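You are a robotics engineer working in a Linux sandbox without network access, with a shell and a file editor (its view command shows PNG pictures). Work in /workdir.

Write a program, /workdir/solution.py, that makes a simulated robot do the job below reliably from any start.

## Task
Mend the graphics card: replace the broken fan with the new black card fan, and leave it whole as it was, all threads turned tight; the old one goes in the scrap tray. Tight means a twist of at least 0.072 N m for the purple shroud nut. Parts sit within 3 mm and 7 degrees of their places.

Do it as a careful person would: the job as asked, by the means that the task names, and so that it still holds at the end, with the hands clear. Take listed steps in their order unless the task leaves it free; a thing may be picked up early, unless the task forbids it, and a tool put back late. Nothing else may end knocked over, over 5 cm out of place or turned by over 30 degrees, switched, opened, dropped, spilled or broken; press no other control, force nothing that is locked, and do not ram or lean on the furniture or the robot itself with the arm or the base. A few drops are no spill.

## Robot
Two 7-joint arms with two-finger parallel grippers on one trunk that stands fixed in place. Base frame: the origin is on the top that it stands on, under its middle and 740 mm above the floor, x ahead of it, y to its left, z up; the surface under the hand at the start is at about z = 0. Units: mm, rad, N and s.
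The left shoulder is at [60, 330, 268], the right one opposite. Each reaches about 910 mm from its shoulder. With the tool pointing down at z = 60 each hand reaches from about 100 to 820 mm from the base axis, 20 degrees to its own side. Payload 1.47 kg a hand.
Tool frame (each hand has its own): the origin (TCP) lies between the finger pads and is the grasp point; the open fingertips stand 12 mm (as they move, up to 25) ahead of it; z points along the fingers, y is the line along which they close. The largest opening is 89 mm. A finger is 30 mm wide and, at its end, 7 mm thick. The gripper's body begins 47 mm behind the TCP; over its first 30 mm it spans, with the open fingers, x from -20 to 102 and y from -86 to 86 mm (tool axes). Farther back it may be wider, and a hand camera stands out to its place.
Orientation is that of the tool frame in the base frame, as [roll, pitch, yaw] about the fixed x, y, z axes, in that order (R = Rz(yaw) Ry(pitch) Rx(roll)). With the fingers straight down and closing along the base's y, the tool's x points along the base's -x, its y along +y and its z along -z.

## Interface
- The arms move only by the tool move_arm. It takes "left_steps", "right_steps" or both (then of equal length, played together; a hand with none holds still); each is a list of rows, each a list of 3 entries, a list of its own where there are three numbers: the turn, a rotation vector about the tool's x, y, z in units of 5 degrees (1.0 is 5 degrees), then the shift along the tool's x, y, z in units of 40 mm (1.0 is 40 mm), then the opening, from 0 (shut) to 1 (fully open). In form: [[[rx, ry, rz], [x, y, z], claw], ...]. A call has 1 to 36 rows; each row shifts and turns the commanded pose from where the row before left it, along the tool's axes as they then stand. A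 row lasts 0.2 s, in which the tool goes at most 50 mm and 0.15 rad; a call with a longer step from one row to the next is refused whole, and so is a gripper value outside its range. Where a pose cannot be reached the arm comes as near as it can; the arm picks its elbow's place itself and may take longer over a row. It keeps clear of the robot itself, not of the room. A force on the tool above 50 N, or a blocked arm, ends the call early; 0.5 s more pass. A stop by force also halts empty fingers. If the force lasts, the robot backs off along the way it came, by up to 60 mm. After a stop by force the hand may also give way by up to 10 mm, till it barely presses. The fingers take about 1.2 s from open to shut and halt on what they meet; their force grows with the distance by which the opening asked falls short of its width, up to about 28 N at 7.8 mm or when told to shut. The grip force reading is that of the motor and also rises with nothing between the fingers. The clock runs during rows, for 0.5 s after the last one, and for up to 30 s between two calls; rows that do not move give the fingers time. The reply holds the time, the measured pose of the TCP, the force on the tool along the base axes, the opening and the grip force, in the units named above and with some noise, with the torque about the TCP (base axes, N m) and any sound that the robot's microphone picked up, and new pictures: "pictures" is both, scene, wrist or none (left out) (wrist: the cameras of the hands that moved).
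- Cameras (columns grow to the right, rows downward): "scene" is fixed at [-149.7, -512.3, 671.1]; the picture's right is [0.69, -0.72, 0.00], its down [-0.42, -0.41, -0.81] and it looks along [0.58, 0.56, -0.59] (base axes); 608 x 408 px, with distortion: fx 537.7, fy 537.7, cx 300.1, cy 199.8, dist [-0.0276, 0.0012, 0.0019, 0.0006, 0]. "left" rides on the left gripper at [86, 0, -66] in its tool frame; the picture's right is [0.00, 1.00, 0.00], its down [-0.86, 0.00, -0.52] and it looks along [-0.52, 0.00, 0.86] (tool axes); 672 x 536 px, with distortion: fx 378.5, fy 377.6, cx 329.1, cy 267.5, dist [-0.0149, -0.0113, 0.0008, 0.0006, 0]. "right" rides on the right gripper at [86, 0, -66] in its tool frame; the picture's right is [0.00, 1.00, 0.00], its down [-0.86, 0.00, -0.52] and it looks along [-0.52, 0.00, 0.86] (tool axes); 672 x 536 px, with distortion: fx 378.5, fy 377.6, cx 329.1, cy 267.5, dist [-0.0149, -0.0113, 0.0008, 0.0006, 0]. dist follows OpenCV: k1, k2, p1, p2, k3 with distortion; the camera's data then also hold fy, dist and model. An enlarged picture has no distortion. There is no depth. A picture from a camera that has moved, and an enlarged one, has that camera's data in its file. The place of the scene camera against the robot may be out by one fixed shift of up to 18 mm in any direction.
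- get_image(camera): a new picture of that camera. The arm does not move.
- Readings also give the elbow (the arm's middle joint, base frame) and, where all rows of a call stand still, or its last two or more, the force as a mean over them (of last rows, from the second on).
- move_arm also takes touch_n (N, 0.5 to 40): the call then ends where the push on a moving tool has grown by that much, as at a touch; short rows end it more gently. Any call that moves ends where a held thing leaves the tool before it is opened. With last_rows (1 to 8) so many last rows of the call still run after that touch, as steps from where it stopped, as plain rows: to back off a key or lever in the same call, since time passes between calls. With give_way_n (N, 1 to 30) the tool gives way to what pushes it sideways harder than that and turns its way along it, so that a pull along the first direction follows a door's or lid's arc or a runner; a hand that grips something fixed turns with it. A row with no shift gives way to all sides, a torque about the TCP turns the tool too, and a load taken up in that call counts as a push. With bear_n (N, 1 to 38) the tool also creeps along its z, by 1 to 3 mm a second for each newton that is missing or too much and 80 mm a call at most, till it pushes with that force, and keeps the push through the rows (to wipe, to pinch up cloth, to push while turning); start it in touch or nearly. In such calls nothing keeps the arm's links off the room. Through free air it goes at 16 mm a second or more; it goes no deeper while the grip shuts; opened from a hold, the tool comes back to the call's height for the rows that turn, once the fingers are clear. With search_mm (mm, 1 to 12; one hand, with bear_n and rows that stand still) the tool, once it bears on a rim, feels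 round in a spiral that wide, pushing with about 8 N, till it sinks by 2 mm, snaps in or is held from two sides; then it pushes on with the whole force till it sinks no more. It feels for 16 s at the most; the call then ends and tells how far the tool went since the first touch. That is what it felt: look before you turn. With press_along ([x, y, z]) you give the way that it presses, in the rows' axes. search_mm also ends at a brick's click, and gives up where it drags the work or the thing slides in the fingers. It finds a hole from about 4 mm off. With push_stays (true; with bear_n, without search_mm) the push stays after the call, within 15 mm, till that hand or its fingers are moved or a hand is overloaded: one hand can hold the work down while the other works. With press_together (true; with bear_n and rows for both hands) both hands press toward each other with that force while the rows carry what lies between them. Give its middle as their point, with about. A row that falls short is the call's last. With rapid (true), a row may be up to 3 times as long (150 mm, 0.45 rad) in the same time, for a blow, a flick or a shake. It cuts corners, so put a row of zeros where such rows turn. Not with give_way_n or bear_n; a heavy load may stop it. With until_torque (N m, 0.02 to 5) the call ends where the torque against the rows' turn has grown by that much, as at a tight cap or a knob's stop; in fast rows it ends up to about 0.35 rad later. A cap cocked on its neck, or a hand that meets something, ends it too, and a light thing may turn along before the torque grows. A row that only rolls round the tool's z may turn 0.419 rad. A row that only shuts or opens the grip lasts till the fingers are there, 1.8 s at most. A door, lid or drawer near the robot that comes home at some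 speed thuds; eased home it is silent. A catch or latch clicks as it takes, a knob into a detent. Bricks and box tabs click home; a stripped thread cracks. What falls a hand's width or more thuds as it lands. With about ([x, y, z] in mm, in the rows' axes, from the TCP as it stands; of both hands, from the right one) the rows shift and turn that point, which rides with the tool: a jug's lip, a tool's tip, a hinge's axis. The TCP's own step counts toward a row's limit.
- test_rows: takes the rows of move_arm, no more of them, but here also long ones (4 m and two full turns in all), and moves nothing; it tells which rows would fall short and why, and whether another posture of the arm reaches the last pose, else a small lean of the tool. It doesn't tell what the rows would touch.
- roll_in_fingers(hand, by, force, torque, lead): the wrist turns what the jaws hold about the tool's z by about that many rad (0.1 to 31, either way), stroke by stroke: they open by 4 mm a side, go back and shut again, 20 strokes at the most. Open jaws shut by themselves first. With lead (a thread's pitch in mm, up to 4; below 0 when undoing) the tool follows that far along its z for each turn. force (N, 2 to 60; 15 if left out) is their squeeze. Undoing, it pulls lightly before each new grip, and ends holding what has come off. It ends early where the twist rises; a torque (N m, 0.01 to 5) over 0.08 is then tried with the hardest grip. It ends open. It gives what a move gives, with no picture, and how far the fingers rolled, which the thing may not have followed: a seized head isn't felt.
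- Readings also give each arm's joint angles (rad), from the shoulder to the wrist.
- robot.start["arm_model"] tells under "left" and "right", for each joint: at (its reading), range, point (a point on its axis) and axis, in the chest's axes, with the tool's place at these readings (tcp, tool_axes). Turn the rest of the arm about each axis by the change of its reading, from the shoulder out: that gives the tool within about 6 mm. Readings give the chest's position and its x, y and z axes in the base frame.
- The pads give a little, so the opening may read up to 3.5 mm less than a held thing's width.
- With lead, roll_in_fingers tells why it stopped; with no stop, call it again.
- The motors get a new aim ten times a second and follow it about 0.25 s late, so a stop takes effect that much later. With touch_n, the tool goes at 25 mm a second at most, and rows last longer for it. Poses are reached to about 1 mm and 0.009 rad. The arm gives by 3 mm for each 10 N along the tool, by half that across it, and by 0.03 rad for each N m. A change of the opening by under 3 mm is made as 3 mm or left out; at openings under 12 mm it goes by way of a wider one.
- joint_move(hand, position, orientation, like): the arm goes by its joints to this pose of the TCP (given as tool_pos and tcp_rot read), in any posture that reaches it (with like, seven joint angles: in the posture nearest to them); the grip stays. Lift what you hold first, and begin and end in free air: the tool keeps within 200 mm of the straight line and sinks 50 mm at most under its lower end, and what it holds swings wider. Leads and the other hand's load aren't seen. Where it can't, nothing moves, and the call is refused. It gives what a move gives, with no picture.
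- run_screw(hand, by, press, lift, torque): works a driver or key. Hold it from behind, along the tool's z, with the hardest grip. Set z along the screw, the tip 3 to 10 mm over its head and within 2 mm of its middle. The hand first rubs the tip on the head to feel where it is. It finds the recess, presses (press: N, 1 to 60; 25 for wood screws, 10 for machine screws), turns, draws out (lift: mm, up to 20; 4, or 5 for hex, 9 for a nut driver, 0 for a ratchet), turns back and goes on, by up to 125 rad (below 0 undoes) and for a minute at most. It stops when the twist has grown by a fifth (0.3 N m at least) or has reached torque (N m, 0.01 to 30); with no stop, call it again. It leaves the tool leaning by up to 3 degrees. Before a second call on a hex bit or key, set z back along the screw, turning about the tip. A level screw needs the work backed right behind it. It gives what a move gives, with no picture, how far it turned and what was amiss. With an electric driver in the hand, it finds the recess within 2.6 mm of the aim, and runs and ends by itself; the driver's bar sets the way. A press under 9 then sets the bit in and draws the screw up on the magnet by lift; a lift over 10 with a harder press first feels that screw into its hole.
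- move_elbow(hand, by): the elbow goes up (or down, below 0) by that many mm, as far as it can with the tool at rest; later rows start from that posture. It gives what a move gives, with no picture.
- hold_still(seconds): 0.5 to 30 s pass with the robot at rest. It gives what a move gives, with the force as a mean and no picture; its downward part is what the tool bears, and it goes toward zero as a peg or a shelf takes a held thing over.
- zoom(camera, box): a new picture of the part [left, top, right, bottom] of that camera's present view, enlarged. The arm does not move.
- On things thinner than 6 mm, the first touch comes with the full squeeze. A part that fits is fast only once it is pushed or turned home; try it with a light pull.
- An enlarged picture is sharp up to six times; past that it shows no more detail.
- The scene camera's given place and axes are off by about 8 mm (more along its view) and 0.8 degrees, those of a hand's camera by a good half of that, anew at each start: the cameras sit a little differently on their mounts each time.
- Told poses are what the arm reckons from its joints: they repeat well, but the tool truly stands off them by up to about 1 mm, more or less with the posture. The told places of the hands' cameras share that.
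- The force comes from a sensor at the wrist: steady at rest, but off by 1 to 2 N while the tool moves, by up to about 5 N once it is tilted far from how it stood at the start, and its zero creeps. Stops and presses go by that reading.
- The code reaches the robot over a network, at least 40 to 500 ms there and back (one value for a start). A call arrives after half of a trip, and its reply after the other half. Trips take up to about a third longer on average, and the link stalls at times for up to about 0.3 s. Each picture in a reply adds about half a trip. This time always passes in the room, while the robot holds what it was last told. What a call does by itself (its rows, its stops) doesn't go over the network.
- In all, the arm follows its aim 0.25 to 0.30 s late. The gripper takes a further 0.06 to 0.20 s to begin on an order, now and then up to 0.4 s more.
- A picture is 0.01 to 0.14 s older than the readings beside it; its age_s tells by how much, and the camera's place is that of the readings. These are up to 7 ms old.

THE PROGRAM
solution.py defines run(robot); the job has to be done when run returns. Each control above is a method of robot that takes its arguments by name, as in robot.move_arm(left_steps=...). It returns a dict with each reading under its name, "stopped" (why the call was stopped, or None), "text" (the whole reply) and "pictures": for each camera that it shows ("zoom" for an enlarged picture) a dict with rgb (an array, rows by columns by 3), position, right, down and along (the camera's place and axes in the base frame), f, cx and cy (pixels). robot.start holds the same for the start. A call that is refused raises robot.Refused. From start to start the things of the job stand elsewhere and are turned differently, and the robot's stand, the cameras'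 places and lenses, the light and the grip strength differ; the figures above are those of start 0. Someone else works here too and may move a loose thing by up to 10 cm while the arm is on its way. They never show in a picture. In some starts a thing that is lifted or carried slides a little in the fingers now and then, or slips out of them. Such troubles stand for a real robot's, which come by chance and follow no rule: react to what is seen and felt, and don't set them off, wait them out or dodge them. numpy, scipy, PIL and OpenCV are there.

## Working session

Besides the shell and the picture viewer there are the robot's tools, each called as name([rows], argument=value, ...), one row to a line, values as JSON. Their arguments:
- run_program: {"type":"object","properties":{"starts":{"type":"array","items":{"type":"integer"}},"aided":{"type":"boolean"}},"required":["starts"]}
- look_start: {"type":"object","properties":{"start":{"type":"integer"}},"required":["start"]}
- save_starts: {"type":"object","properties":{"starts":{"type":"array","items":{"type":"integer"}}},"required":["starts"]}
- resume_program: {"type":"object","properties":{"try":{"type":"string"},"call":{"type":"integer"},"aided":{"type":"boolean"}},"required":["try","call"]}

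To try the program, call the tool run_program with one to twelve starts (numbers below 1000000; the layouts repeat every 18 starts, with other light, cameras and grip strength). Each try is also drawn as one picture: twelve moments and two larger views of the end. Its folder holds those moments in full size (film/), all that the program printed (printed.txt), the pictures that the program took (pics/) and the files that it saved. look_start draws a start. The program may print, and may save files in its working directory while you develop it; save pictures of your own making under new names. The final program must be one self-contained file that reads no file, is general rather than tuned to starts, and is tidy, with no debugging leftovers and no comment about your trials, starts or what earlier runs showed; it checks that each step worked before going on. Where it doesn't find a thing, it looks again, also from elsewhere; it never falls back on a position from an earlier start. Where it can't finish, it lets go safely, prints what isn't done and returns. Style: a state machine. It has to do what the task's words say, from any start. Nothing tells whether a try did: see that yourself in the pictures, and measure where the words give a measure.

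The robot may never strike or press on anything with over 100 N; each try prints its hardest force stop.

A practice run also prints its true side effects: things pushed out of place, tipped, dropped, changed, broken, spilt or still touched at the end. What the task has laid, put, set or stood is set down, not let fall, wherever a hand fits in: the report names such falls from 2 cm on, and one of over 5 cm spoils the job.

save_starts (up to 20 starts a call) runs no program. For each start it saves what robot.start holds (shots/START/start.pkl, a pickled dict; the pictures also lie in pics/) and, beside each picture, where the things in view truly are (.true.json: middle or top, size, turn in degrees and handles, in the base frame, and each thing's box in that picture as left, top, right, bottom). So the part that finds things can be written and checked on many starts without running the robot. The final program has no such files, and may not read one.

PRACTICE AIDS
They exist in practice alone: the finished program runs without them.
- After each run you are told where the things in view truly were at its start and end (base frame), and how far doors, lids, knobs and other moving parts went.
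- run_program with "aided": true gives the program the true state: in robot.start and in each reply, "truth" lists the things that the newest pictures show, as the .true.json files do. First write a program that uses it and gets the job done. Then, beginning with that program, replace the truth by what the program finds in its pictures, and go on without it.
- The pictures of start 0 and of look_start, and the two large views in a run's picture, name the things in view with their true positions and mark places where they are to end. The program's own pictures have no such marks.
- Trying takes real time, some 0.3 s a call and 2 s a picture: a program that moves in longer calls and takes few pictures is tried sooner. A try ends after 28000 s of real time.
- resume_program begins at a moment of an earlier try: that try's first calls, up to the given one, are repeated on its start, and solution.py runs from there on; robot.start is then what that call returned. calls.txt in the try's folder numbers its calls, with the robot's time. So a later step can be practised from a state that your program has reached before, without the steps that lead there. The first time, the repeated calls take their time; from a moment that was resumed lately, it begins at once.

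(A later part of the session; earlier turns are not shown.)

```bash
cd /workdir && cat src/c_see.py src/d_parts.py src/e_bench.py dev/common.py dev/mk.sh tmp/lib.py tmp/mont.py
```

```text
# ---------------------------------------------------------------- pictures

TABLE_COLOUR = np.array([0.81, 1.0, 1.19])


def purple(rgb):
    return np.minimum(rgb[..., 0], rgb[..., 2]) - rgb[..., 1]


def red(rgb):
    return rgb[..., 0] - rgb[..., 1:].max(-1)


def warm(rgb):
    return rgb[..., 0] - rgb[..., 2]


def pale(rgb):
    return rgb.min(-1)


def dark(rgb):
    return -pale(rgb)


def share(tint, rgb):
    """A tint's strength, whatever the light."""
    return tint(rgb) / (rgb.mean(-1) + 0.15)


class View:
    """A white-balanced picture with its camera's pose and lens."""

    def __init__(self, picture, mount, gains):
        self.told = pose_of(picture['position'])
        self.told[:3, :3] = np.array([picture['right'], picture['down'], picture['along']]).T
        self.stand(self.told @ mount)
        self.focal = np.array([picture['f'], picture.get('fy', picture['f'])])
        self.middle = np.array([picture['cx'], picture['cy']])
        self.lens = np.array(picture.get('dist', np.zeros(5)), float)
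        self.rgb = cv2.GaussianBlur((picture['rgb'] * gains).astype(np.float32), (0, 0), 0.8)
        self.size = np.array(self.rgb.shape[1::-1])

    def stand(self, pose):
        self.pose, self.eye = pose, pose[:3, 3]

    def project(self, points):
        seen = (np.asarray(points, float) - self.eye) @ self.pose[:3, :3]
        x, y = np.moveaxis(np.clip(seen[..., :2] / np.maximum(seen[..., 2:], 1e-3), -1.25, 1.25), -1, 0)
        k1, k2, p1, p2, k3 = self.lens
        square = x * x + y * y
        bulge = 1 + square * (k1 + square * (k2 + square * k3))
        return self.middle + self.focal * np.stack([x * bulge + 2 * p1 * x * y + p2 * (square + 2 * x * x),
                                                    y * bulge + 2 * p2 * x * y + p1 * (square + 2 * y * y)], -1)

    def locate(self, pixels, height):
        """The points at a height that the pixels show."""
        flat = (np.asarray(pixels, float).reshape(-1, 1, 2) - self.middle) / self.focal
        flat = cv2.undistortPoints(flat, np.eye(3), self.lens)[:, 0]
        rays = np.c_[flat, np.ones(len(flat))] @ self.pose[:3, :3].T
        return self.eye + rays * ((height - self.eye[2]) / rays[:, 2])[:, None]

    def shows(self, pixels, margin=0):
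        return ((pixels >= margin) & (pixels <= self.size - 1 - margin)).all(-1)

    def colours(self, pixels):
        return cv2.remap(self.rgb, pixels.astype(np.float32), None, cv2.INTER_LINEAR, borderMode=cv2.BORDER_REPLICATE)


def find_outlines(view, mask, height):
    """The outlines of a mask's patches, laid on the plane at a height."""
    mask = cv2.morphologyEx(mask.astype(np.uint8), cv2.MORPH_OPEN, np.ones((2, 2), np.uint8))
    contours = cv2.findContours(mask, cv2.RETR_EXTERNAL, cv2.CHAIN_APPROX_NONE)[0]
    return [view.locate(contour, height)[:, :2].astype(np.float32) for contour in contours if len(contour) > 10]


def find_blobs(view, tint, level, height, smallest, largest):
    """Middles of the compact patches of a tint, with an area in a range of square mm."""
    blobs = []
    for outline in find_outlines(view, share(tint, view.rgb) > level, height):
        moments = cv2.moments(cv2.convexHull(outline))
        area = moments['m00']
        if smallest < area < largest and area > 1.7 * cv2.minEnclosingCircle(outline)[1] ** 2:
            blobs.append(np.array([moments['m10'] / area, moments['m01'] / area, height]))
    return blobs


# ---------------------------------------------------------------- outlines, and fitting them to pictures

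Shape = namedtuple('Shape', 'edges tint contrast')
Fit = namedtuple('Fit', 'pose support')


def circle(x, y, radius, count=32):
    """Points and outward normals of a disc's edge, or of a hole's for a radius below zero."""
    angles = np.arange(count) * 2 * PI / count
    ways = np.c_[np.cos(angles), np.sin(angles)]
    return [x, y] + abs(radius) * ways, np.sign(radius) * ways


def oblong(half_x, half_y, corner, step=3.0):
    points, normals = [], []
    for normal, out, along in (([1, 0], half_x, half_y), ([0, 1], half_y, half_x)):
        for sign, run in product((1, -1), np.linspace(corner - along, along - corner, int(2 * along / step))):
            points.append(sign * out * np.array(normal) + run * np.array(normal[::-1]))
            normals.append(sign * np.array(normal))
    return np.array(points), np.array(normals, float)


def rim(outline, top, foot, eye):
    """Silhouette of an upright wall: its foot where the wall faces the eye, else its top edge."""
    points, normals = outline
    heights = np.where(((eye[:2] - points) * normals).sum(1) > 0, foot, top)
    normals = np.c_[normals, np.zeros(len(points))]
    return np.stack([np.c_[points, heights], normals, np.cross(UP, normals)], 1)[np.isfinite(heights)]


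def post(x, y, radius, top, foot, eye, count=8):
    """The two side lines of an upright cylinder."""
    toward = eye[:2] - [x, y]
    if length(toward) < 0.2 * (eye[2] - top):
        return np.zeros((0, 3, 3))
    lines = []
    for sign, height in product((1, -1), np.linspace(foot, top, count)):
        angle = np.arctan2(toward[1], toward[0]) + sign * np.arccos(radius / length(toward))
        normal = np.array([np.cos(angle), np.sin(angle), 0.0])
        lines.append([[x, y, height] + radius * normal, normal, UP])
    return np.array(lines)


def find_edges(view, shape, pose, reach):
    """How far out the picture's edges lie from the shape's, and how that changes with the pose."""
    points, normals, tangents = np.moveaxis(shape.edges(apply(np.linalg.inv(pose), view.eye)), 1, 0)

    def pixels(shift=0.0):
        return view.project(apply(pose, points + shift))

    here = pixels()
    across = (pixels(0.1 * tangents) - here)[:, ::-1] * [1, -1]
    across *= np.sign((across * (pixels(0.1 * normals) - here)).sum(1))[:, None] / (length(across)[:, None] + 1e-9)
    scale = view.focal[0] / ((apply(pose, points) - view.eye) @ view.pose[:3, 2])
    width = max(0.25, reach / 8, 1.5 / scale.mean())
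    offsets = np.linspace(-reach, reach, 33)
    ahead, behind = (view.colours(here[:, None] + (scale[:, None] * across)[:, None] * (offsets + side)[:, None])
                     for side in (width, -width))
    light = (ahead + behind).mean((1, 2))[:, None] / 2 + 0.15
    drop = ndimage.gaussian_filter1d((shape.tint(behind) - shape.tint(ahead)) / light, 1.0, axis=1, mode='nearest')
    rows, best = np.arange(len(points)), (drop * np.exp(-0.5 * (offsets / reach) ** 2)).argmax(1)
    near = abs(offsets - offsets[best][:, None]) < 1.6 * width
    peak = np.maximum(drop - 0.6 * drop[rows, best][:, None], 0) * near + 1e-9 * near
    found = (drop[rows, best] > shape.contrast) & (best % 32 > 0)
    moves = list(np.eye(3)) + [np.cross(axis, points) for axis in np.eye(3)]
    slopes = np.stack([((pixels(1e-3 * move) - here) * across).sum(1) * 1e3 / scale for move in moves], 1)
    shown = view.shows(here, 2)
    return np.where(found, peak @ offsets / peak.sum(1), np.inf)[shown], slopes[shown]


def fit(views, shape, pose, freedom, reach=3.0):
    """Fit a shape's outline to the views. Freedom is how far the pose may be out along its own six axes."""
    prior, moved = 1 / np.maximum(freedom, 1e-6) ** 2, np.zeros(6)
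    for reach in np.geomspace(reach, 0.8, 5):
        misses, slopes = map(np.concatenate, zip(*(find_edges(view, shape, pose, reach) for view in views)))
        found, count = np.isfinite(misses), len(misses)
        misses, slopes, change = misses[found], slopes[found], np.zeros(6)
        for spread in np.geomspace(reach, reach / 4, 8):
            weights = 4.0 / (1 + ((misses - slopes @ change) / spread) ** 2) ** 2
            change = np.linalg.solve(slopes.T * weights @ slopes + np.diag(prior), slopes.T * weights @ misses - prior * moved)
        pose, moved = nudged(pose, change), moved + change
    return Fit(pose, (abs(misses - slopes @ change) < 0.35).sum() / max(count, 10))


# ---------------------------------------------------------------- the parts
# A loose part's frame lies in the middle of its top face; the card's lies on the table under its middle.

STUDS = [(-21.0, -76.0), (21.0, -76.0), (21.0, 76.0), (-21.0, 76.0)]
SEAT_Y = 36.0
FAN_TOP, PLATE_TOP, STUD_TOP, NUT_TOP = 42.0, 45.0, 54.0, 58.5
FAN_MARKS = list(product((-20.0, 20.0), repeat=2))
HUB_DEPTH = 0.9


def nut_edges(eye):
    return np.concatenate([rim(circle(0, 0, 7.8), 0, -10.3, eye), rim(circle(0, 0, -2.32, 24), 0, 0, eye),
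                           post(0, 0, 7.95, -1, -9, eye, 4)])


def shroud_edges(eye):
    holes = [rim(circle(0, y, -23.0), 0, -3, eye) for y in (-SEAT_Y, SEAT_Y)]
    return np.concatenate(holes + [rim(oblong(29, 84, 2), 0, np.nan, eye)])


def hub_edges(eye):
    return rim(circle(0, 0, 7.8), -HUB_DEPTH, -HUB_DEPTH, eye)


def mark_edges(eye):
    return np.concatenate([rim(circle(x, y, -1.5, 12), 0, 0, eye) for x, y in FAN_MARKS])


def standoff_edges(eye):
    return np.concatenate([post(x, y, 3.7, FAN_TOP - 1, 22, eye, 12) for x, y in STUDS])


def stud_edges(eye):
    return np.concatenate([post(0, 0, 2.0, -1.5, -7.5, eye), rim(circle(0, 0, 2.0, 16), -0.8, np.nan, eye)])


NUT = Shape(nut_edges, purple, 0.04)
SHROUD = Shape(shroud_edges, pale, 0.12)
HUB = Shape(hub_edges, red, 0.15)
MARKS = Shape(mark_edges, pale, 0.1)
STANDOFFS = Shape(standoff_edges, warm, 0.1)
STUD = Shape(stud_edges, dark, 0.1)


# ---------------------------------------------------------------- the bench

class Bench:
    """The robot's hands and eye, and what is known of the table."""

    def __init__(self, robot):
        self.robot, self.reply = robot, robot.start
        self.arm, self.idle = Arm(self, 'right'), Arm(self, 'left')
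        self.mount, self.gains = np.eye(4), np.ones(3) / 128
        self.lens = robot.start['pictures']['right']
        self.camera = np.linalg.inv(self.arm.pose) @ View(self.lens, self.mount, self.gains).told

    def look(self):
        return View(self.robot.get_image(camera='right')['pictures']['right'], self.mount, self.gains)

    def zoom(self, point, radius):
        """An enlarged view of a point's surroundings."""
        seen = apply(np.linalg.inv(self.arm.pose @ self.camera @ self.mount), point)
        size = np.array(self.lens['rgb'].shape[1::-1])
        half = np.clip(radius * self.lens['f'] / seen[2], 45, size[1] / 2 - 1) * size / size[1]
        middle = np.clip([self.lens['cx'], self.lens['cy']] + self.lens['f'] * seen[:2] / seen[2], half, size - half)
        box = np.r_[middle - half, middle + half].round().astype(int).tolist()
        return View(self.robot.zoom(camera='right', box=box)['pictures']['zoom'], self.mount, self.gains)

    def calibrate(self, hub):
        """Find how the camera truly sits on the hand, from views of a fan's hub from all round."""
        arm, sights = self.arm, []
        middle = arm.bearing(hub)
        for turn, ahead, aside, above in ((2.3, 0, 0, 150), (2.3, 80, 0, 90), (2.3, 0, 0, 55), (0.8, 0, 70, 70), (0.8, 0, 0, 55),
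                                          (-0.8, 0, -70, 70), (-0.8, 0, 0, 55), (-2.3, 0, 0, 55), (-2.3, 0, 0, 150)):
            spot = Spot(*(hub + above * UP), middle + turn)
            arm.move(spot.shifted(-spot.pose[:3, :2] @ [ahead, aside]), rest=2)
            view = self.zoom(hub, 35 if len(sights) < 2 else 22)
            blobs = find_blobs(view, red, 0.3, hub[2], 120, 300)
            if not blobs:
                continue
            guess = min(blobs, key=lambda blob: length(blob - hub))
            found = fit([view], HUB, pose_of(guess + HUB_DEPTH * UP), [20, 20, 20, 0, 0, 0])
            if found.support > 0.7:
                sights.append((view, view.project(apply(found.pose, -HUB_DEPTH * UP))))
                self.mount, hub, scatter = solve_mount(sights, hub)
        if len(sights) < 7 or scatter > 0.5:
            raise Setback('the camera could not be calibrated')
        print('mount', self.mount[:3, 3].round(1), 'scatter', round(scatter, 2), len(sights))


def solve_mount(sights, guess):
    def misses(unknown):
        mount, hub, gaps = nudged(np.eye(4), unknown[:6]), guess + [*unknown[6:], 0], []
        for view, pixel in sights:
            view.stand(view.told @ mount)
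            gaps.append((view.project(hub) - pixel) * length(hub - view.eye) / view.focal[0])
        return np.r_[np.concatenate(gaps), 0.1 * unknown / scales]

    scales = np.array([6, 6, 6, 0.01, 0.01, 0.01, 10, 10])
    best = least_squares(misses, np.zeros(8), x_scale=scales)
    return nudged(np.eye(4), best.x[:6]), guess + [*best.x[6:], 0], best.fun[:-8].std()


import pickle
np.set_printoptions(precision=2,suppress=True,linewidth=200)
def setup(robot):
    b=Bench(robot); R,L=b.arm,b.idle
    for a in (R,L): a.move(a.spot.at(400))
    L.jump(L.facing([280,520,400],0.7)); R.jump(R.facing([300,-100,400],PI,0.54))
    r=robot.get_image(camera='right'); T={}
    b.gains=TABLE_COLOUR/np.median(r['pictures']['right']['rgb'][:330].reshape(-1,3),0)
    for t in r['truth']:
        if 'centre' in t: T[t['name'],t['centre'][2]<10]=t
    C=np.array(T['twin fan card',False]['centre'],float)*[1,1,0]
    b.calibrate(C+[0,36,41.1])
    return b,R,C,T
def st(R,tag=''):
    r=R.bench.reply
    print(tag,'err',R.place-R.spot.place,'z',R.place[2],'dh %.3f'%wrap(yaw_of(R.pose)-R.spot.heading),'F',r.get('right_mean force',r['right_contact_force']),'M',r['right_moment'],'op',R.opening,r['stopped'],[l for l in r['text'].split('\n') if 'sound' in l],r['clock'])
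def tru(b,key):
    r=b.robot.get_image(camera='right')
    for t in r.get('truth', []):
        if t['name'].endswith(key) and 'centre' in t: print('    T', t['name'], t['centre'], t['yaw'], t['tilt'], t['foot_top_z'])
cat src/a_head.py src/b_arm.py src/c_see.py src/d_parts.py src/e_bench.py dev/common.py dev/$1.py > solution.py
import pickle,json,glob,sys
from PIL import Image
for f in ('a_head','b_arm','c_see','d_parts'): exec(open(f'/workdir/src/{f}.py').read())
np.set_printoptions(precision=2,suppress=True,linewidth=200)
def load(p):
    d=json.load(open(p+'.json')); d['rgb']=np.array(Image.open(p+'.png').convert('RGB')); return d
def draw(view,items,k=1,crop=None):
    im=np.clip(view.rgb*150,0,255).astype(np.uint8); im=cv2.resize(im,None,fx=k,fy=k,interpolation=cv2.INTER_CUBIC)
    for shape,pose in items:
        for u in view.project(apply(pose,shape.edges(apply(np.linalg.inv(pose),view.eye))[:,0])):
            cv2.circle(im,tuple(int(round(a)) for a in (u+.5)*k-.5),1,(0,255,0),-1)
    return im
def sheet(ims,cols,out='/workdir/tmp/a.png',scale=1):
    h=max(i.shape[0] for i in ims); w=max(i.shape[1] for i in ims)
    W=np.zeros((h*-(-len(ims)//cols),w*cols,3),np.uint8)
    for k,i in enumerate(ims): W[k//cols*h:k//cols*h+i.shape[0],k%cols*w:k%cols*w+i.shape[1]]=i
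    if scale!=1: W=cv2.resize(W,None,fx=scale,fy=scale,interpolation=cv2.INTER_AREA)
    Image.fromarray(W).save(out)
import sys
from PIL import Image, ImageDraw
def mont(fs,out,cols=3,scale=1.0):
    ims=[Image.open(f).convert('RGB') for f in fs]
    w=int(max(i.width for i in ims)*scale);h=int(max(i.height for i in ims)*scale)
    rows=(len(ims)+cols-1)//cols
    W=Image.new('RGB',(w*min(cols,len(ims)),h*rows))
    for k,i in enumerate(ims):
        i=i.resize((int(i.width*scale),int(i.height*scale)),Image.LANCZOS)
        ImageDraw.Draw(i).text((4,4),'/'.join(fs[k].split('/')[-3::2]),fill=(255,255,0))
        W.paste(i,((k%cols)*w,(k//cols)*h))
    W.save(out)
if __name__=='__main__':
    mont(sys.argv[4:],sys.argv[1],int(sys.argv[2]),float(sys.argv[3]))
```

```bash
cd /workdir && cat dev/e_cycle.py dev/e_back.py dev/e_torque.py; ls runs; cat runs/017_start20/calls.txt | cut -c1-170 | tail -60; cat runs/017_start20/printed.txt | cut -c1-220
```

```text
def run(robot):
    b,R,C,T=setup(robot)
    def at_nut(i,h):
        P=C+[*STUDS[i],NUT_TOP]; s=Spot(P[0],P[1],105,R.bearing(P)+h)
        R.move(R.spot.at(max(110,R.spot.z)),26,s,rest=2); f=fit([b.zoom(P,15)],NUT,pose_of(P),[3,3,0,0,0,0]); print('nut',f.pose[:3,3]-P,f.support)
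        R.move(Spot(*f.pose[:2,3],72,s.heading),rest=1); return f.pose
    def height(N):
        f=fit([b.zoom(N[:3,3],15)],NUT,N,[.2,.2,5,0,0,0],4); return round(f.pose[2,3],2),round(f.support,2)
    N=at_nut(0,-2.3); lo=R.spot; hi=lo._replace(heading=lo.heading+4.59)
    for k in range(9):
        R.move(0,hi,hi,24,lo,swing=.418,rest=1); print('undo',k,height(N),R.place-lo.place,b.reply['clock'])
    mid=lo._replace(heading=lo.heading+2.3)
    R.move(0,rest=1); R.move(lo._replace(heading=lo.heading+1),rest=2); st(R,'held'); R.move(R.spot.at(76),rest=3); st(R,'pull')
    R.move(R.spot.at(100),rest=2); up=R.spot
    v=b.zoom(C+[*STUDS[0],58],22); f=fit([v],STUD,pose_of(C+[*STUDS[0],54]),[2,2,0,0,0,0],2); print('stud',f.pose[:3,3]-C-[*STUDS[0],0],f.support)
    g=fit([v],NUT,pose_of(up.place-[0,0,9.5]),[2,2,2,0,0,0],2); print('in hand',apply(np.linalg.inv(R.pose),g.pose[:3,3]),g.support)
    S=Spot(*f.pose[:2,3],0,up.heading); X=up.pose[:3,0]; Y=up.pose[:3,1]
    for name,o in (('0',0*X),('y.6',.6*Y),('y-1.2',-1.2*Y),('y1.2',1.2*Y),('y-1.8',-1.8*Y),('y1.8',1.8*Y),('x1.2',1.2*X),('x-1.2',-1.2*X),('x1.8',1.8*X),('x-1.8',-1.8*X),('0',0*X)):
        R.move(R.spot.at(82),S.shifted(o).at(81),rest=1); R.move(R.spot.at(66),stride=2,touch_n=3,rest=2); st(R,name)
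    R.move(24); hi=S.at(72)._replace(heading=hi.heading); lo=hi._replace(heading=lo.heading); R.move(R.spot.at(72),hi,swing=.418)
    N[:2,3]=S[:2]; print(height(N))
    for k in range(11):
        R.move(0,hi.at(71.4)); s=R.move(lo.at(71.4),swing=.3,until_torque=.06,rest=1); st(R,f'down {k} {R.spot.heading-hi.heading:.2f}')
        if s: break
        R.move(24,hi.at(71.4),hi,swing=.418); print(height(N))
    for k in range(6):
        Ms=[]
        for j in range(4): b.reply=robot.hold_still(seconds=.5); Ms.append(R.read('moment')[2])
        print('twist',Ms,R.opening)
        if np.mean(Ms)>.13: break
        R.move(R.spot._replace(heading=R.spot.heading-.06))
    R.move(24); print(height(N)); tru(b,'nut')
    for tq in (.25,.35,.5,.8):
        b.reply=robot.roll_in_fingers(hand='right',by=3,force=60,torque=tq,lead=.7); R.adopt(R.spot.heading)
        print(tq,[l for l in b.reply['text'].split('\n') if not l.startswith(('left','right','chest'))])
    R.move(26,R.spot.at(110))
import pickle
class Bench: pass
def run(robot):
    b=Bench(); b.robot=robot; b.reply=robot.start
    R=Arm(b,'right'); L=Arm(b,'left')
    for a in (R,L): a.move(a.spot.at(400))
    L.jump(L.facing([280,520,400],0.7)); R.jump(R.facing([300,-100,400],PI,0.54))
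    r=robot.get_image(camera='right'); T={}; lens=r['pictures']['right']; data=[('survey',R.pose,lens)]
    for t in r['truth']:
        if 'centre' in t: T[t['name'],t['centre'][2]<10]=t
    C=np.array(T['twin fan card',False]['centre'],float)*[1,1,0]; H=C+[0,36,41]
    MOUNT=np.eye(4); MOUNT[:3,:3]=np.array([[0,1,0],[-.857,0,-.515],[-.515,0,.857]]).T; MOUNT[:3,3]=[86,0,-66]
    def zoom(tag,P,half):
        d=apply(np.linalg.inv(R.pose@MOUNT),P); u=np.array([lens['cx'],lens['cy']])+lens['f']*d[:2]/d[2]; h=half*lens['f']/d[2]*np.array([1.25,1])
        box=np.r_[np.maximum(u-h,0),np.minimum(u+h,[672,536])].round().astype(int).tolist()
        z=robot.zoom(camera='right',box=box)
        data.append((tag,R.pose,z['pictures']['zoom'],R.read('joint angles'),z['clock'] if 'clock' in z else 0))
    m=R.bearing(H); R.move(Spot(H[0],H[1],250,m+.8))
    s=Spot(H[0],H[1],95,m+.8)
    for tag,o in (('up',[0,0,95,0]),('x+',[30,0,0,0]),('x-',[-30,0,0,0]),('y+',[0,30,0,0]),('y-',[0,-30,0,0]),('h+',[0,0,0,.8]),('h-',[0,0,0,-.8]),('low',[0,0,-10,0]),('up10',[0,0,10,0])):
        R.move(Spot(*(np.array(s[:4])+o))); R.move(s,rest=1); zoom(tag,H,22)
        if tag in('up','x+','y+','h+'):
            b.reply=robot.hold_still(seconds=1); zoom(tag+' later',H,22)
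    pickle.dump((C,data),open('data.pkl','wb'))
def run(robot):
    b,R,C,T=setup(robot)
    def at_nut(i,h):
        P=C+[*STUDS[i],NUT_TOP]; s=Spot(P[0],P[1],105,R.bearing(P)+h); R.gap=26
        R.move(R.spot.at(max(110,R.spot.z)),s,rest=2); f=fit([b.zoom(P,15)],NUT,pose_of(P),[3,3,0,0,0,0]); print('nut',f.pose[:3,3]-P,f.support)
        R.move(Spot(*f.pose[:2,3],72,s.heading),rest=3); st(R,'down'); R.grip(0); R.move(R.spot,rest=2); st(R,'grip')
    at_nut(0,-1.5); s=R.spot
    for dz in (1,2,3,4,0): R.move(s.at(72+dz),rest=4); st(R,f'pull {dz}')
    for k in range(1,8): R.move(s._replace(heading=s.heading+.1*k),rest=1); st(R,f'undo {.1*k:.1f}')
    for k in range(6,-30,-1):
        R.move(s._replace(heading=s.heading+.04*k),rest=1); st(R,f'tight {.04*k:.2f}')
        if abs(R.read('moment')[2])>.7: break
    R.grip(26); R.move(R.spot.at(110))
002_start0
003_start0
004_start0
005_start0
006_start0
007_start0
008_start0
009_start0
010_start0
011_start0
012_start1
012_start12
012_start15
012_start16
012_start17
012_start3
012_start4
012_start5
012_start6
012_start7
012_start8
012_start9
013_start1
013_start12
013_start15
013_start3
013_start5
013_start6
013_start8
013_start9
014_start0
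014_start21
014_start23
014_start28
015_start21
015_start23
016_start19
017_start20
55 119.2 s move_arm
56 120.4 s move_arm
57 122.2 s move_arm
58 123.5 s move_arm
59 125.2 s move_arm
60 126.6 s move_arm
61 128.5 s move_arm
62 130.0 s move_arm
63 131.2 s move_arm
64 132.5 s move_arm
65 133.7 s move_arm
66 135.0 s move_arm
67 136.3 s move_arm
68 137.6 s move_arm
69 138.8 s move_arm
70 140.1 s move_arm
71 141.5 s move_arm
72 142.8 s move_arm
73 145.8 s move_arm
74 145.9 s zoom
75 147.7 s move_arm
76 148.7 s move_arm
77 149.9 s hold_still
78 151.0 s hold_still
79 152.2 s hold_still
80 153.3 s hold_still
81 154.4 s move_arm
82 155.6 s hold_still
83 156.7 s hold_still
84 157.8 s hold_still
85 159.0 s hold_still
86 159.9 s move_arm
87 161.1 s hold_still
88 162.2 s hold_still
89 163.3 s hold_still
90 164.5 s hold_still
91 165.4 s move_arm
92 166.6 s hold_still
93 167.7 s hold_still
94 168.8 s hold_still
95 170.0 s hold_still
96 170.9 s move_arm
97 172.0 s hold_still
98 173.2 s hold_still
99 174.3 s hold_still
100 175.4 s hold_still
101 176.3 s move_arm
102 177.7 s hold_still
103 178.8 s hold_still
104 180.0 s hold_still
105 181.1 s hold_still
106 182.0 s move_arm
107 183.3 s move_arm
108 183.4 s zoom
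109 183.7 s get_image
110 192.5 s roll_in_fingers
111 210.8 s roll_in_fingers
112 228.2 s roll_in_fingers
113 253.2 s roll_in_fingers
114 254.5 s move_arm
mount [ 1.6 -1.8  3.2] scatter 0.07 9
nut [ 0.03 -0.1  -0.  ] 0.984375
undo 0 (np.float64(59.25), np.float64(0.81)) [ 0.27 -0.   -0.1 ] 45.3
undo 1 (np.float64(59.56), np.float64(0.77)) [ 0.07 -0.2   0.5 ] 52.5
undo 2 (np.float64(60.44), np.float64(0.77)) [ 0.17  0.6  -0.1 ] 59.6
undo 3 (np.float64(60.94), np.float64(0.8)) [ 0.17  0.6  -0.3 ] 67.2
undo 4 (np.float64(60.89), np.float64(0.8)) [0.07 0.5  0.4 ] 74.5
undo 5 (np.float64(61.33), np.float64(0.88)) [-0.13 -0.3   0.7 ] 81.4
undo 6 (np.float64(62.02), np.float64(0.75)) [ 0.07 -0.4  -0.1 ] 88.6
undo 7 (np.float64(62.39), np.float64(0.89)) [ 0.17 -0.2   0.3 ] 95.8
undo 8 (np.float64(62.6), np.float64(0.88)) [ 0.07 -0.1  -0.1 ] 103.0
held err [ 0.17  0.1  -0.1 ] z 71.9 dh -0.000 F [0.03, 0.06, -0.1] M [-0.02, -0.01, 0.0] op 15.7 None [] 107.7
pull err [ 0.07  0.2  -0.1 ] z 75.9 dh -0.002 F [0.02, 0.06, -0.15] M [-0.01, 0.0, 0.0] op 15.7 None [] 109.2
stud [ 0.06  0.1  54.  ] 0.8333333333333334
in hand [ 0.78 -1.27 10.32] 0.6363636363636364
0 err [-0.06  0.    0.  ] z 71.9 dh -0.002 F [0.2, 0.1, 0.4] M [0.01, 0.01, 0.0] op 15.7 stopped in row 7 (right hand): the force on the tool changed by as much as was asked; the commanded pose now lies on the row's line
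y.6 err [0.09 0.28 0.  ] z 80.0 dh -0.002 F [0.2, 0.2, -0.2] M [-0.04, 0.03, 0.0] op 15.7 stopped in row 3 (right hand): the force on the tool changed by as much as was asked; the commanded pose now lies on the row's lin
y-1.2 err [0.23 0.04 0.  ] z 80.5 dh -0.002 F [0.0, -0.1, 0.4] M [-0.01, 0.01, -0.01] op 15.7 stopped in row 3 (right hand): the force on the tool changed by as much as was asked; the commanded pose now lies on the row's
y1.2 err [0.05 0.76 0.  ] z 72.9 dh -0.002 F [0.9, 2.7, -4.2] M [-0.02, 0.0, -0.02] op 15.7 stopped in row 6 (right hand): the force on the tool changed by as much as was asked; the commanded pose now lies on the row's l
y-1.8 err [-0.32  0.46  0.  ] z 76.7 dh -0.002 F [0.0, -0.1, 0.6] M [-0.03, 0.03, 0.0] op 15.7 stopped in row 5 (right hand): the force on the tool changed by as much as was asked; the commanded pose now lies on the row'
y1.8 err [0.1  1.14 0.  ] z 72.2 dh -0.002 F [0.3, 1.4, -2.5] M [0.01, -0.02, -0.01] op 15.7 stopped in row 7 (right hand): the force on the tool changed by as much as was asked; the commanded pose now lies on the row's 
x1.2 err [-0.12  0.31  0.  ] z 79.4 dh -0.002 F [-0.2, -0.1, 0.3] M [-0.04, 0.0, 0.0] op 15.7 stopped in row 3 (right hand): the force on the tool changed by as much as was asked; the commanded pose now lies on the row's
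x-1.2 err [0.3  0.39 0.  ] z 79.9 dh -0.002 F [0.0, 0.1, 0.1] M [-0.03, 0.01, -0.01] op 15.7 stopped in row 3 (right hand): the force on the tool changed by as much as was asked; the commanded pose now lies on the row's 
x1.8 err [-0.5   0.36  0.  ] z 79.3 dh -0.002 F [-0.1, 0.1, -0.2] M [-0.03, -0.02, 0.01] op 15.7 stopped in row 3 (right hand): the force on the tool changed by as much as was asked; the commanded pose now lies on the ro
x-1.8 err [0.18 0.74 0.  ] z 80.1 dh -0.002 F [0.0, -0.1, 0.4] M [-0.01, -0.01, 0.0] op 15.7 stopped in row 3 (right hand): the force on the tool changed by as much as was asked; the commanded pose now lies on the row's 
0 err [0.14 0.1  0.  ] z 79.1 dh -0.002 F [0.1, 0.1, 0.0] M [-0.01, 0.01, 0.0] op 15.4 stopped in row 3 (right hand): the force on the tool changed by as much as was asked; the commanded pose now lies on the row's line, 
(np.float64(64.81), np.float64(0.48))
down 0 -0.04 err [0. 0. 0.] z 74.1 dh 0.000 F [0.2, 0.9, 0.8] M [0.11, 0.06, 0.0] op 16.0 stopped in row 2 (right hand): the torque grew by the amount asked; the commanded pose is now the measured one [] 148.7
twist [0.0, 0.0, 0.0, 0.0] 16.0
twist [-0.01, -0.01, -0.01, -0.01] 16.0
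twist [0.01, 0.01, 0.01, 0.01] 16.0
twist [0.02, 0.01, 0.01, 0.01] 16.0
twist [0.01, 0.01, 0.0, 0.0] 16.0
twist [0.01, 0.01, 0.01, 0.01] 16.0
(np.float64(64.41), np.float64(0.7))
    T purple shroud nut [208.0, 76.0, 55.0] -90.0 3 [48.0, 62.0]
    T purple shroud nut [250.0, 76.0, 53.0] -90.0 3 [46.0, 59.0]
    T purple shroud nut [208.0, -76.0, 59.0] 165.0 3 [52.0, 66.0]
    T purple shroud nut [249.0, -76.0, 53.0] -90.0 3 [46.0, 59.0]
0.25 ['clock: 192.5', 'fingers rolled: 3.002', 'strokes: 2']
0.35 ['clock: 210.8', 'fingers rolled: 3.002', 'strokes: 3']
0.5 ['clock: 228.2', 'fingers rolled: 3.002', 'strokes: 2']
0.8 ['clock: 253.2', 'fingers rolled: 3.002', 'strokes: 3']
```

View /workdir/start0/pics/000_scene.png

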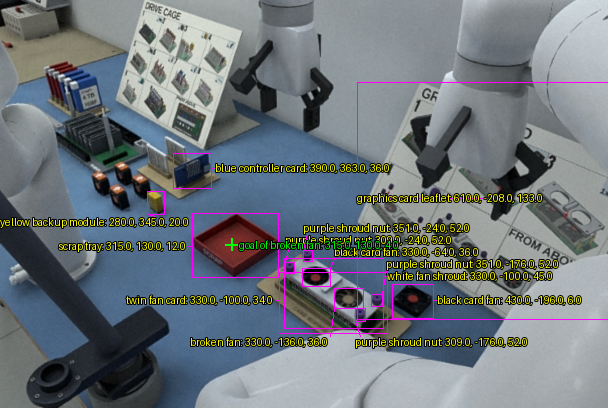

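View /workdir/tmp/leaf.png

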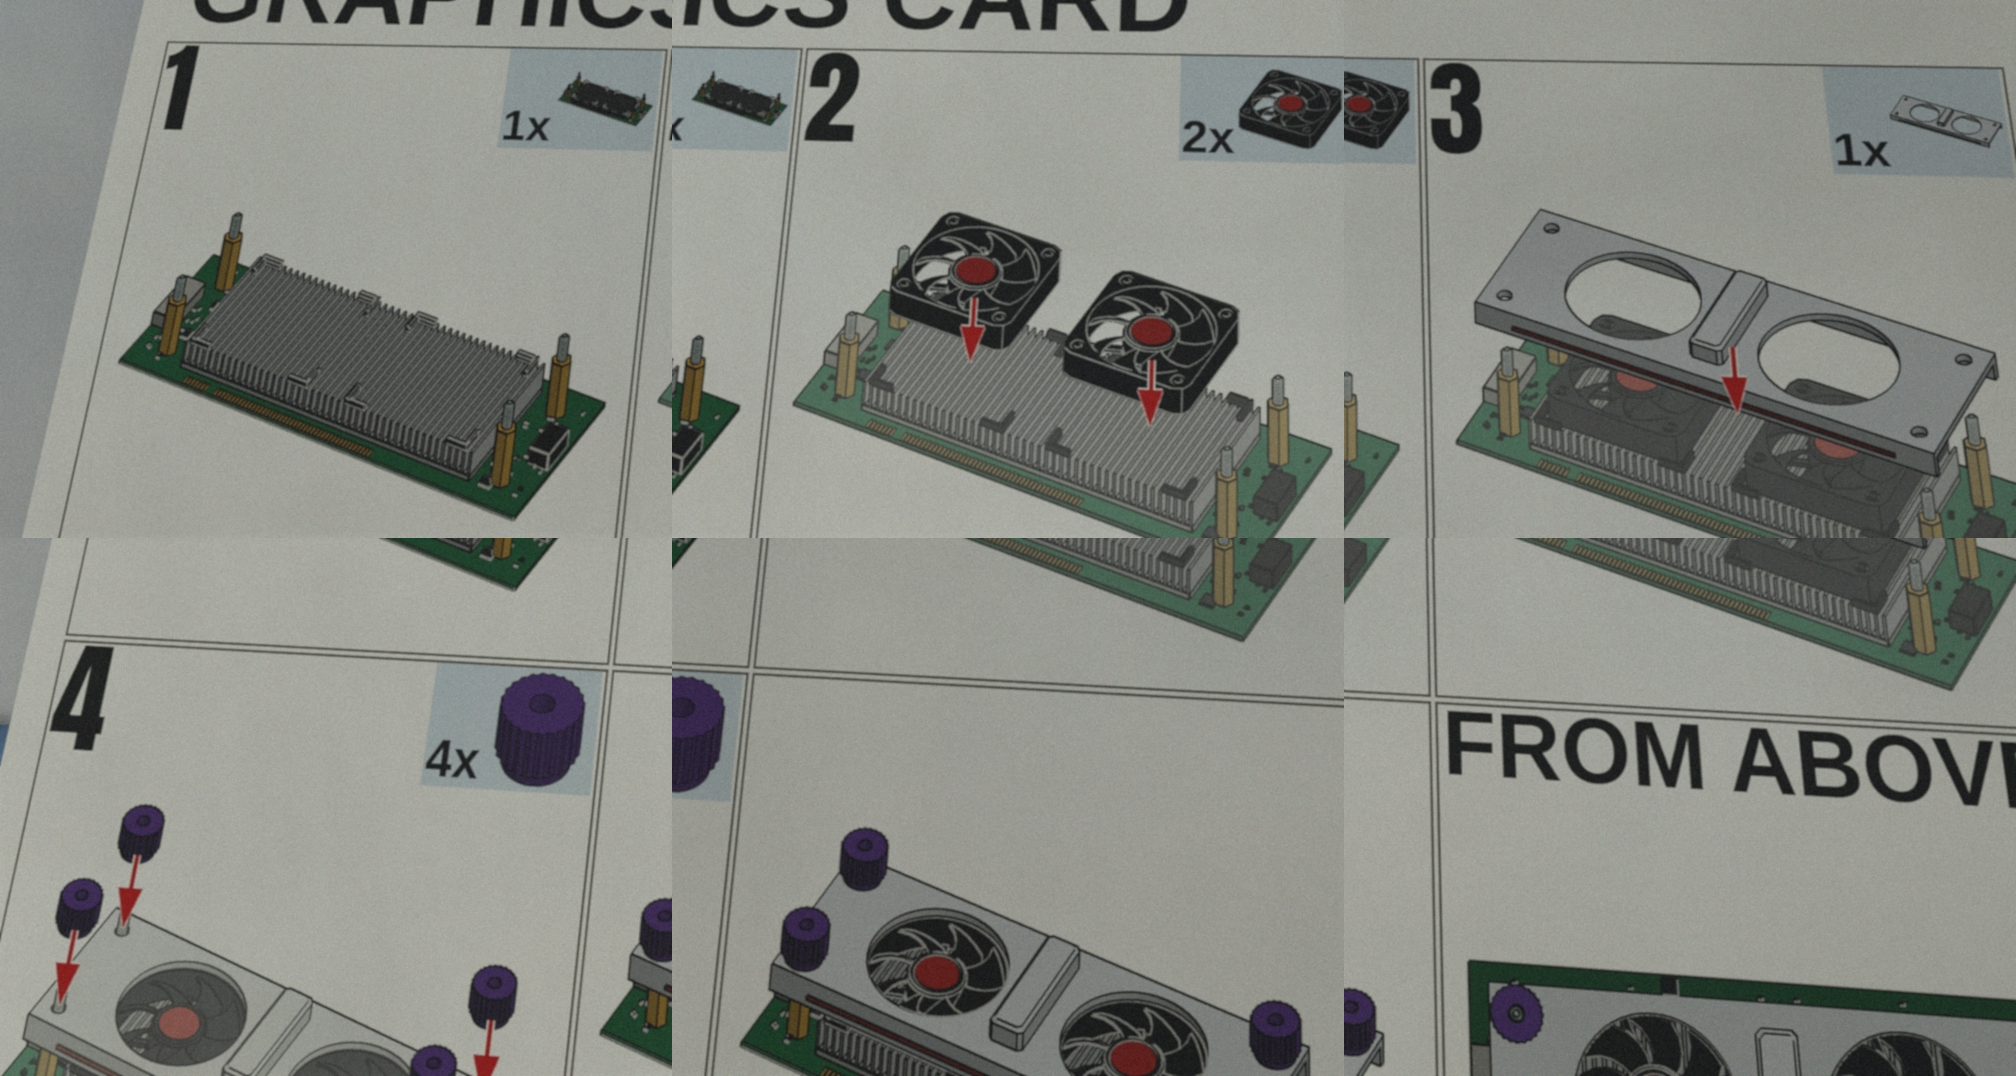

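```bash
cd /workdir && ls runs/009_start0 runs/010_start0 runs/011_start0; cat runs/011_start0/printed.txt | cut -c1-200 | head -60; ls runs/009_start0/pics | wc -l; cat shots/0/pics/*right*.true.json 2>/dev/null | head -60 || ls shots/0
```

```text
runs/009_start0:
calls.txt
film
film.png
pics
printed.txt
solution.py

runs/010_start0:
calls.txt
film
film.png
pics
printed.txt
solution.py

runs/011_start0:
calls.txt
film
film.png
pics
printed.txt
solution.py
right go [ 330. -100.  120.] {} -> [330.6 -99.7 120.1] [-0.002 -0.     0.   ] F [-0.1, 0.43, 0.33] [0.0, -0.03, 0.0] op 40.0 0.1 None t 515.9
right go [ 330. -100.   72.] {'touch_n': 5} -> [330.5 -99.9  72.3] [-0.002  0.001 -0.   ] F [-0.2, 0.2, 0.3] [-0.04, -0.03, 0.0] op 40.0 0.0 None t 518.6
grip 0 clock: 520.3 | tool_pos: [330.6, -99.9, 72.3] | tcp_rot: [3.14, 0.0, 3.142] | contact_force: [-0.2, 0.1, 0.4] | mean force: [-0.28, 0.13, 0.39] | moment: [-0.03, -0.05, 0.01] | opening: 12.0 | 
right go [ 330. -100.   90.] {'touch_n': 8} -> [ 330.2 -100.    90.3] [-0.002  0.001 -0.   ] F [-0.1, -0.2, 0.0] [0.02, -0.02, -0.01] op 12.0 27.6 None t 524.2
right go [ 330. -100.   96.] {} -> [ 330.1 -100.2   95.3] [-0.002  0.    -0.   ] F [-0.1, 0.0, -0.2] [-0.01, -0.01, -0.01] op 12.0 28.3 None t 525.2
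right go [ 225. -100.   96.] {} -> [ 225.  -100.6   95.3] [-0.002  0.    -0.   ] F [-0.1, -0.1, 0.1] [0.02, -0.02, 0.0] op 12.0 28.0 None t 527.3
right go [ 225. -100.   50.] {} -> [ 225.1 -100.1   49.6] [-0.002  0.001 -0.   ] F [-0.1, 0.0, 0.0] [-0.01, -0.02, 0.0] op 12.0 27.9 None t 528.4
right go [ 225. -100.   30.] {'touch_n': 2} -> [ 225.1 -100.1   37.2] [-0.002  0.001 -0.   ] F [0.2, 0.1, 0.8] [-0.06, 0.02, 0.01] op 12.0 27.8 stopped in row 11 (right hand): the force on the tool ch
    T white fan shroud [225.0, -100.0, 10.0] -90.0 0 [0.0, 20.0]
grip 40 clock: 532.8 | tool_pos: [225.1, -100.2, 37.1] | tcp_rot: [3.14, -0.001, 3.142] | contact_force: [0.0, 0.0, 0.3] | mean force: [-0.15, -0.02, 0.36] | moment: [0.0, 0.0, 0.01] | opening: 40.0 |
right go [ 225. -100.  120.] {} -> [ 225.3 -100.2  120.6] [-0.002  0.001 -0.   ] F [-0.49, -0.22, 0.62] [-0.01, -0.03, -0.01] op 40.0 0.2 None t 534.5
    T white fan shroud [225.0, -100.0, 10.0] -90.0 0 [0.0, 20.0]
right go [ 330. -100.  120.] {} -> [ 330.3 -100.4  119.8] [-0.002  0.003 -0.002] F [0.51, -0.16, 0.31] [0.0, -0.03, 0.0] op 88.8 0.1 None t 536.5
    T black card fan [330.0, -64.0, 36.0] -90.0 0 [30.0, 42.0]
    T black card fan [430.0, -196.0, 6.0] 92.0 0 [0.0, 12.0]
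    T broken fan [330.0, -136.0, 36.0] -90.0 0 [30.0, 42.0]
    T black cage fan [290.0, 415.0, 22.0] -90.0 0 [0.0, 44.0]
    T black cage fan [235.0, 415.0, 22.0] -90.0 0 [0.0, 44.0]
    T black cage fan [290.0, 490.0, 22.0] -90.0 0 [0.0, 44.0]
right go [ 330. -136.  120.] {} -> [ 329.7 -136.7  120.4] [-0.001  0.005  0.002] F [-0.46, -0.14, 0.09] [0.01, -0.05, -0.01] op 66.0 0.1 None t 541.1
    T black card fan [330.0, -64.0, 36.0] -90.0 0 [30.0, 42.0]
    T black card fan [430.0, -196.0, 6.0] 92.0 0 [0.0, 12.0]
    T broken fan [330.0, -136.0, 36.0] -90.0 0 [30.0, 42.0]
    T black cage fan [290.0, 415.0, 22.0] -90.0 0 [0.0, 44.0]
    T black cage fan [235.0, 415.0, 22.0] -90.0 0 [0.0, 44.0]
right go [ 330. -136.   57.] {'touch_n': 5} -> [ 329.9 -136.6   56.6] [-0.001  0.005 -0.   ] F [-0.2, -0.1, 0.5] [0.01, -0.03, 0.0] op 66.0 0.1 None t 544.9
grip 0 clock: 546.8 | tool_pos: [329.9, -136.7, 56.7] | tcp_rot: [3.141, -0.005, 1.571] | contact_force: [-0.2, 0.0, 0.6] | mean force: [-0.14, -0.01, 0.57] | moment: [-0.02, -0.02, 0.0] | opening: 50
    T broken fan [330.0, -136.0, 36.0] -90.0 0 [30.0, 42.0]
right go [ 330. -136.   70.] {'touch_n': 8} -> [ 330.1 -136.3   69.6] [-0.001  0.005 -0.   ] F [-0.3, -0.1, 0.0] [0.0, -0.04, 0.0] op 50.1 26.8 None t 549.6
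right go [ 330. -136.   90.] {} -> [ 329.5 -136.5   89.7] [ 0.002  0.003 -0.   ] F [-0.4, -0.1, 0.1] [0.0, -0.04, 0.0] op 50.1 26.7 None t 550.5
    T broken fan [329.0, -136.0, 69.0] -90.0 0 [63.0, 75.0]
right go [315. 130.  90.] {} -> [315.5 130.8  89.7] [ 0.004 -0.    -0.   ] F [-0.1, -0.1, 0.3] [0.01, -0.01, 0.0] op 29.6 1.4 stopped in row 18 (right hand): the held thing left the tool; the commande
right go [315. 130.  40.] {} -> [314.7 130.6  40.4] [0. 0. 0.] F [0.1, 0.2, 1.7] [0.02, -0.04, 0.01] op 0.0 15.8 None t 556.2
right go [315. 130.  15.] {'touch_n': 2} -> [314.6 130.1  40.4] [0. 0. 0.] F [-0.2, -0.2, 1.1] [0.02, -0.02, 0.01] op 0.0 16.4 stopped in row 2 (right hand): the force on the tool changed by as much a
    T broken fan [317.0, 115.0, 10.0] -90.0 0 [4.0, 16.0]
grip 64 clock: 559.5 | tool_pos: [315.0, 129.9, 40.1] | tcp_rot: [-3.138, 0.0, 1.571] | contact_force: [-0.1, 0.0, 0.3] | mean force: [-0.17, -0.08, 0.7] | moment: [0.0, 0.0, 0.0] | opening: 64.4 | gr
right go [315. 130. 120.] {} -> [314.6 129.5 120.1] [0. 0. 0.] F [-0.46, -0.35, 0.67] [0.01, -0.01, 0.0] op 64.4 0.1 None t 561.0
    T broken fan [337.0, 115.0, 10.0] -90.0 0 [4.0, 16.0]
right go [ 330. -136.  110.] {} -> [ 329.9 -136.   110.1] [ 0.002 -0.    -0.   ] F [-0.3, -0.43, 0.4] [-0.03, -0.01, 0.0] op 88.8 0.1 None t 563.9
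right go [ 330. -136.  110.] {} -> [ 329.7 -135.6  110.6] [ 0.002 -0.002 -0.001] F [-0.09, -0.13, 0.09] [0.02, -0.01, 0.0] op 88.8 0.0 None t 567.9
right go [ 369.7 -136.    99.1] {} -> [ 369.2 -135.2   99.1] [-0.     0.002 -0.004] F [-0.25, 0.09, 0.35] [-0.01, -0.05, 0.01] op 88.8 0.0 None t 570.4
right go [ 330. -136.  150.] {} -> [ 329.7 -135.7  150.4] [ 0.002 -0.002 -0.001] F [-0.2, -0.16, 0.32] [-0.02, -0.02, -0.01] op 88.8 0.2 None t 572.9
70
{"time_s": 0.0, "things": [{"name": "black card fan", "centre": [330.0, -64.0, 36.0], "size": [50.0, 50.0, 12.0], "yaw": -90.0, "tilt": 0, "foot_top_z": [30.0, 42.0], "box": [573, 69, 636, 136]}, {"name": "black card fan", "centre": [430.0, -196.0, 6.0], "size": [50.0, 50.0, 12.0], "yaw": 92.0, "tilt": 0, "foot_top_z": [0.0, 12.0], "box": [382, 179, 440, 232]}, {"name": "white fan shroud", "centre": [330.0, -100.0, 45.0], "size": [168.0, 58.0, 20.0], "yaw": -90.0, "tilt": 0, "foot_top_z": [35.0, 54.0], "box": [441, 57, 678, 144]}, {"name": "purple shroud nut", "centre": [309.0, -24.0, 52.0], "size": [16.0, 16.0, 13.0], "yaw": -90.0, "tilt": 0, "foot_top_z": [45.0, 58.0], "box": [657, 64, 679, 90]}, {"name": "purple shroud nut", "centre": [351.0, -24.0, 52.0], "size": [16.0, 16.0, 13.0], "yaw": -90.0, "tilt": 0, "foot_top_z": [45.0, 58.0], "box": [636, 123, 667, 148]}, {"name": "purple shroud nut", "centre": [309.0, -176.0, 52.0], "size": [16.0, 16.0, 13.0], "yaw": -90.0, "tilt": 0, "foot_top_z": [45.0, 58.0], "box": [456, 58, 483, 84]}, {"name": "purple shroud nut", "centre": [351.0, -176.0, 52.0], "size": [16.0, 16.0, 13.0], "yaw": -90.0, "tilt": 0, "foot_top_z": [45.0, 58.0], "box": [446, 120, 472, 144]}, {"name": "broken fan", "centre": [330.0, -136.0, 36.0], "size": [50.0, 50.0, 12.0], "yaw": -90.0, "tilt": 0, "foot_top_z":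 [30.0, 42.0], "box": [481, 66, 544, 133]}, {"name": "scrap tray", "top": [315.0, 130.0, 4.0], "size": [114.0, 104.0], "yaw": -90.0}, {"name": "scrap tray", "centre": [315.0, 130.0, 12.0], "size": [120.0, 110.0, 24.0], "yaw": -90.0, "tilt": 0, "foot_top_z": [0.0, 24.0]}, {"name": "twin fan card", "centre": [330.0, -100.0, 34.0], "size": [180.0, 69.0, 40.0], "yaw": -90.0, "tilt": 0, "foot_top_z": [14.0, 54.0], "box": [427, 48, 665, 142]}, {"name": "graphics card leaflet", "centre": [610.0, -208.0, 133.0], "size": [420.0, 193.0, 265.0], "yaw": -95.0, "tilt": 0, "foot_top_z": [0.0, 265.0], "box": [139, 262, 628, 550]}, {"name": "blue controller card", "centre": [390.0, 363.0, 36.0], "size": [14.0, 92.0, 62.0], "yaw": -90.0, "tilt": 3, "foot_top_z": [5.0, 67.0]}, {"name": "yellow backup module", "centre": [280.0, 345.0, 20.0], "size": [30.0, 16.0, 40.0], "yaw": -90.0, "tilt": 0, "foot_top_z": [0.0, 40.0]}]}
```

```bash
cd /workdir && ls runs/011_start0/pics/*.png | xargs -n1 basename | tr '\n' ' '; python tmp/mont.py tmp/a.png 4 0.72 $(ls runs/011_start0/pics/*.png | tail -12); cat tmp/t2.py | head -30
```

```text
334_right.png 343_right.png 346_right.png 348_right.png 349_zoom.png 350_zoom.png 353_right.png 354_zoom.png 357_right.png 360_right.png 364_right.png 367_right.png 369_right.png 370_zoom.png 372_right.png 373_zoom.png 376_right.png 377_zoom.png exec(open('tmp/lib.py').read())
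def spot_hub(v,guess):
    m=(share(red,v.rgb)>.35).astype(np.uint8); n,lab,st,cen=cv2.connectedComponentsWithStats(m)
    k=1+st[1:,4].argmax(); p=v.locate(cen[k],42-HUB_DEPTH)[0]
    f=fit([v],HUB,pose_of([p[0],p[1],42]),np.array([20,20,20,0,0,0]),3)
    return v.project(apply(f.pose,[0,0,-HUB_DEPTH])),f
def solve(obs,H,zfree=False):
    def res(x):
        M=nudged(np.eye(4),x[:6]); P=H+[x[6],x[7],x[8]*zfree]; out=[]
        for v,u in obs:
            v.pose=v.told@M; v.eye=v.pose[:3,3]
            out.append((v.project(P)-u)*((P-v.eye)@v.pose[:3,2])/v.focal[0])
        return np.r_[np.concatenate(out),x[:3]/5*.1,x[3:6]/.01*.1,x[8]*1e-3]
    r=least_squares(res,np.zeros(9),x_scale=[1,1,1,.01,.01,.01,1,1,1]); return r.x,r.fun[:-7].reshape(-1,2)
if __name__=='__main__':
  mounts={}
  for s in (0,21,23):
    C,data=pickle.load(open(f'runs/014_start{s}/data.pkl','rb'))
    gains=TABLE_COLOUR/np.median(data[0][2]['rgb'][:330].reshape(-1,3),0)
    obs=[]
    for tag,T,p in data:
        if tag=='hub':
            v=View(p,np.eye(4),gains); u,f=spot_hub(v,None); obs.append((v,u))
    H=C+[0,36,41.2]
    x,r=solve(obs,H,True); print(s,'all',x[:3],x[3:6]*100,x[6:],'rms',r.std().round(3)); print(r.T)
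    mounts[s]=(nudged(np.eye(4),x[:6]),gains,x[6:])
    x,r=solve(obs[:15],H); print(s,'vert',x[:3],x[3:6]*100,x[6:],'rms',r.std().round(3))
    x,r=solve([obs[i] for i in(0,1,4,5,8,9,10,13,14)],H); print(s,'sub',x[:3],x[3:6]*100,x[6:],'rms',r.std().round(3))
  pickle.dump(mounts,open('tmp/mounts.pkl','wb'))
  for s in (0,21,23):
```

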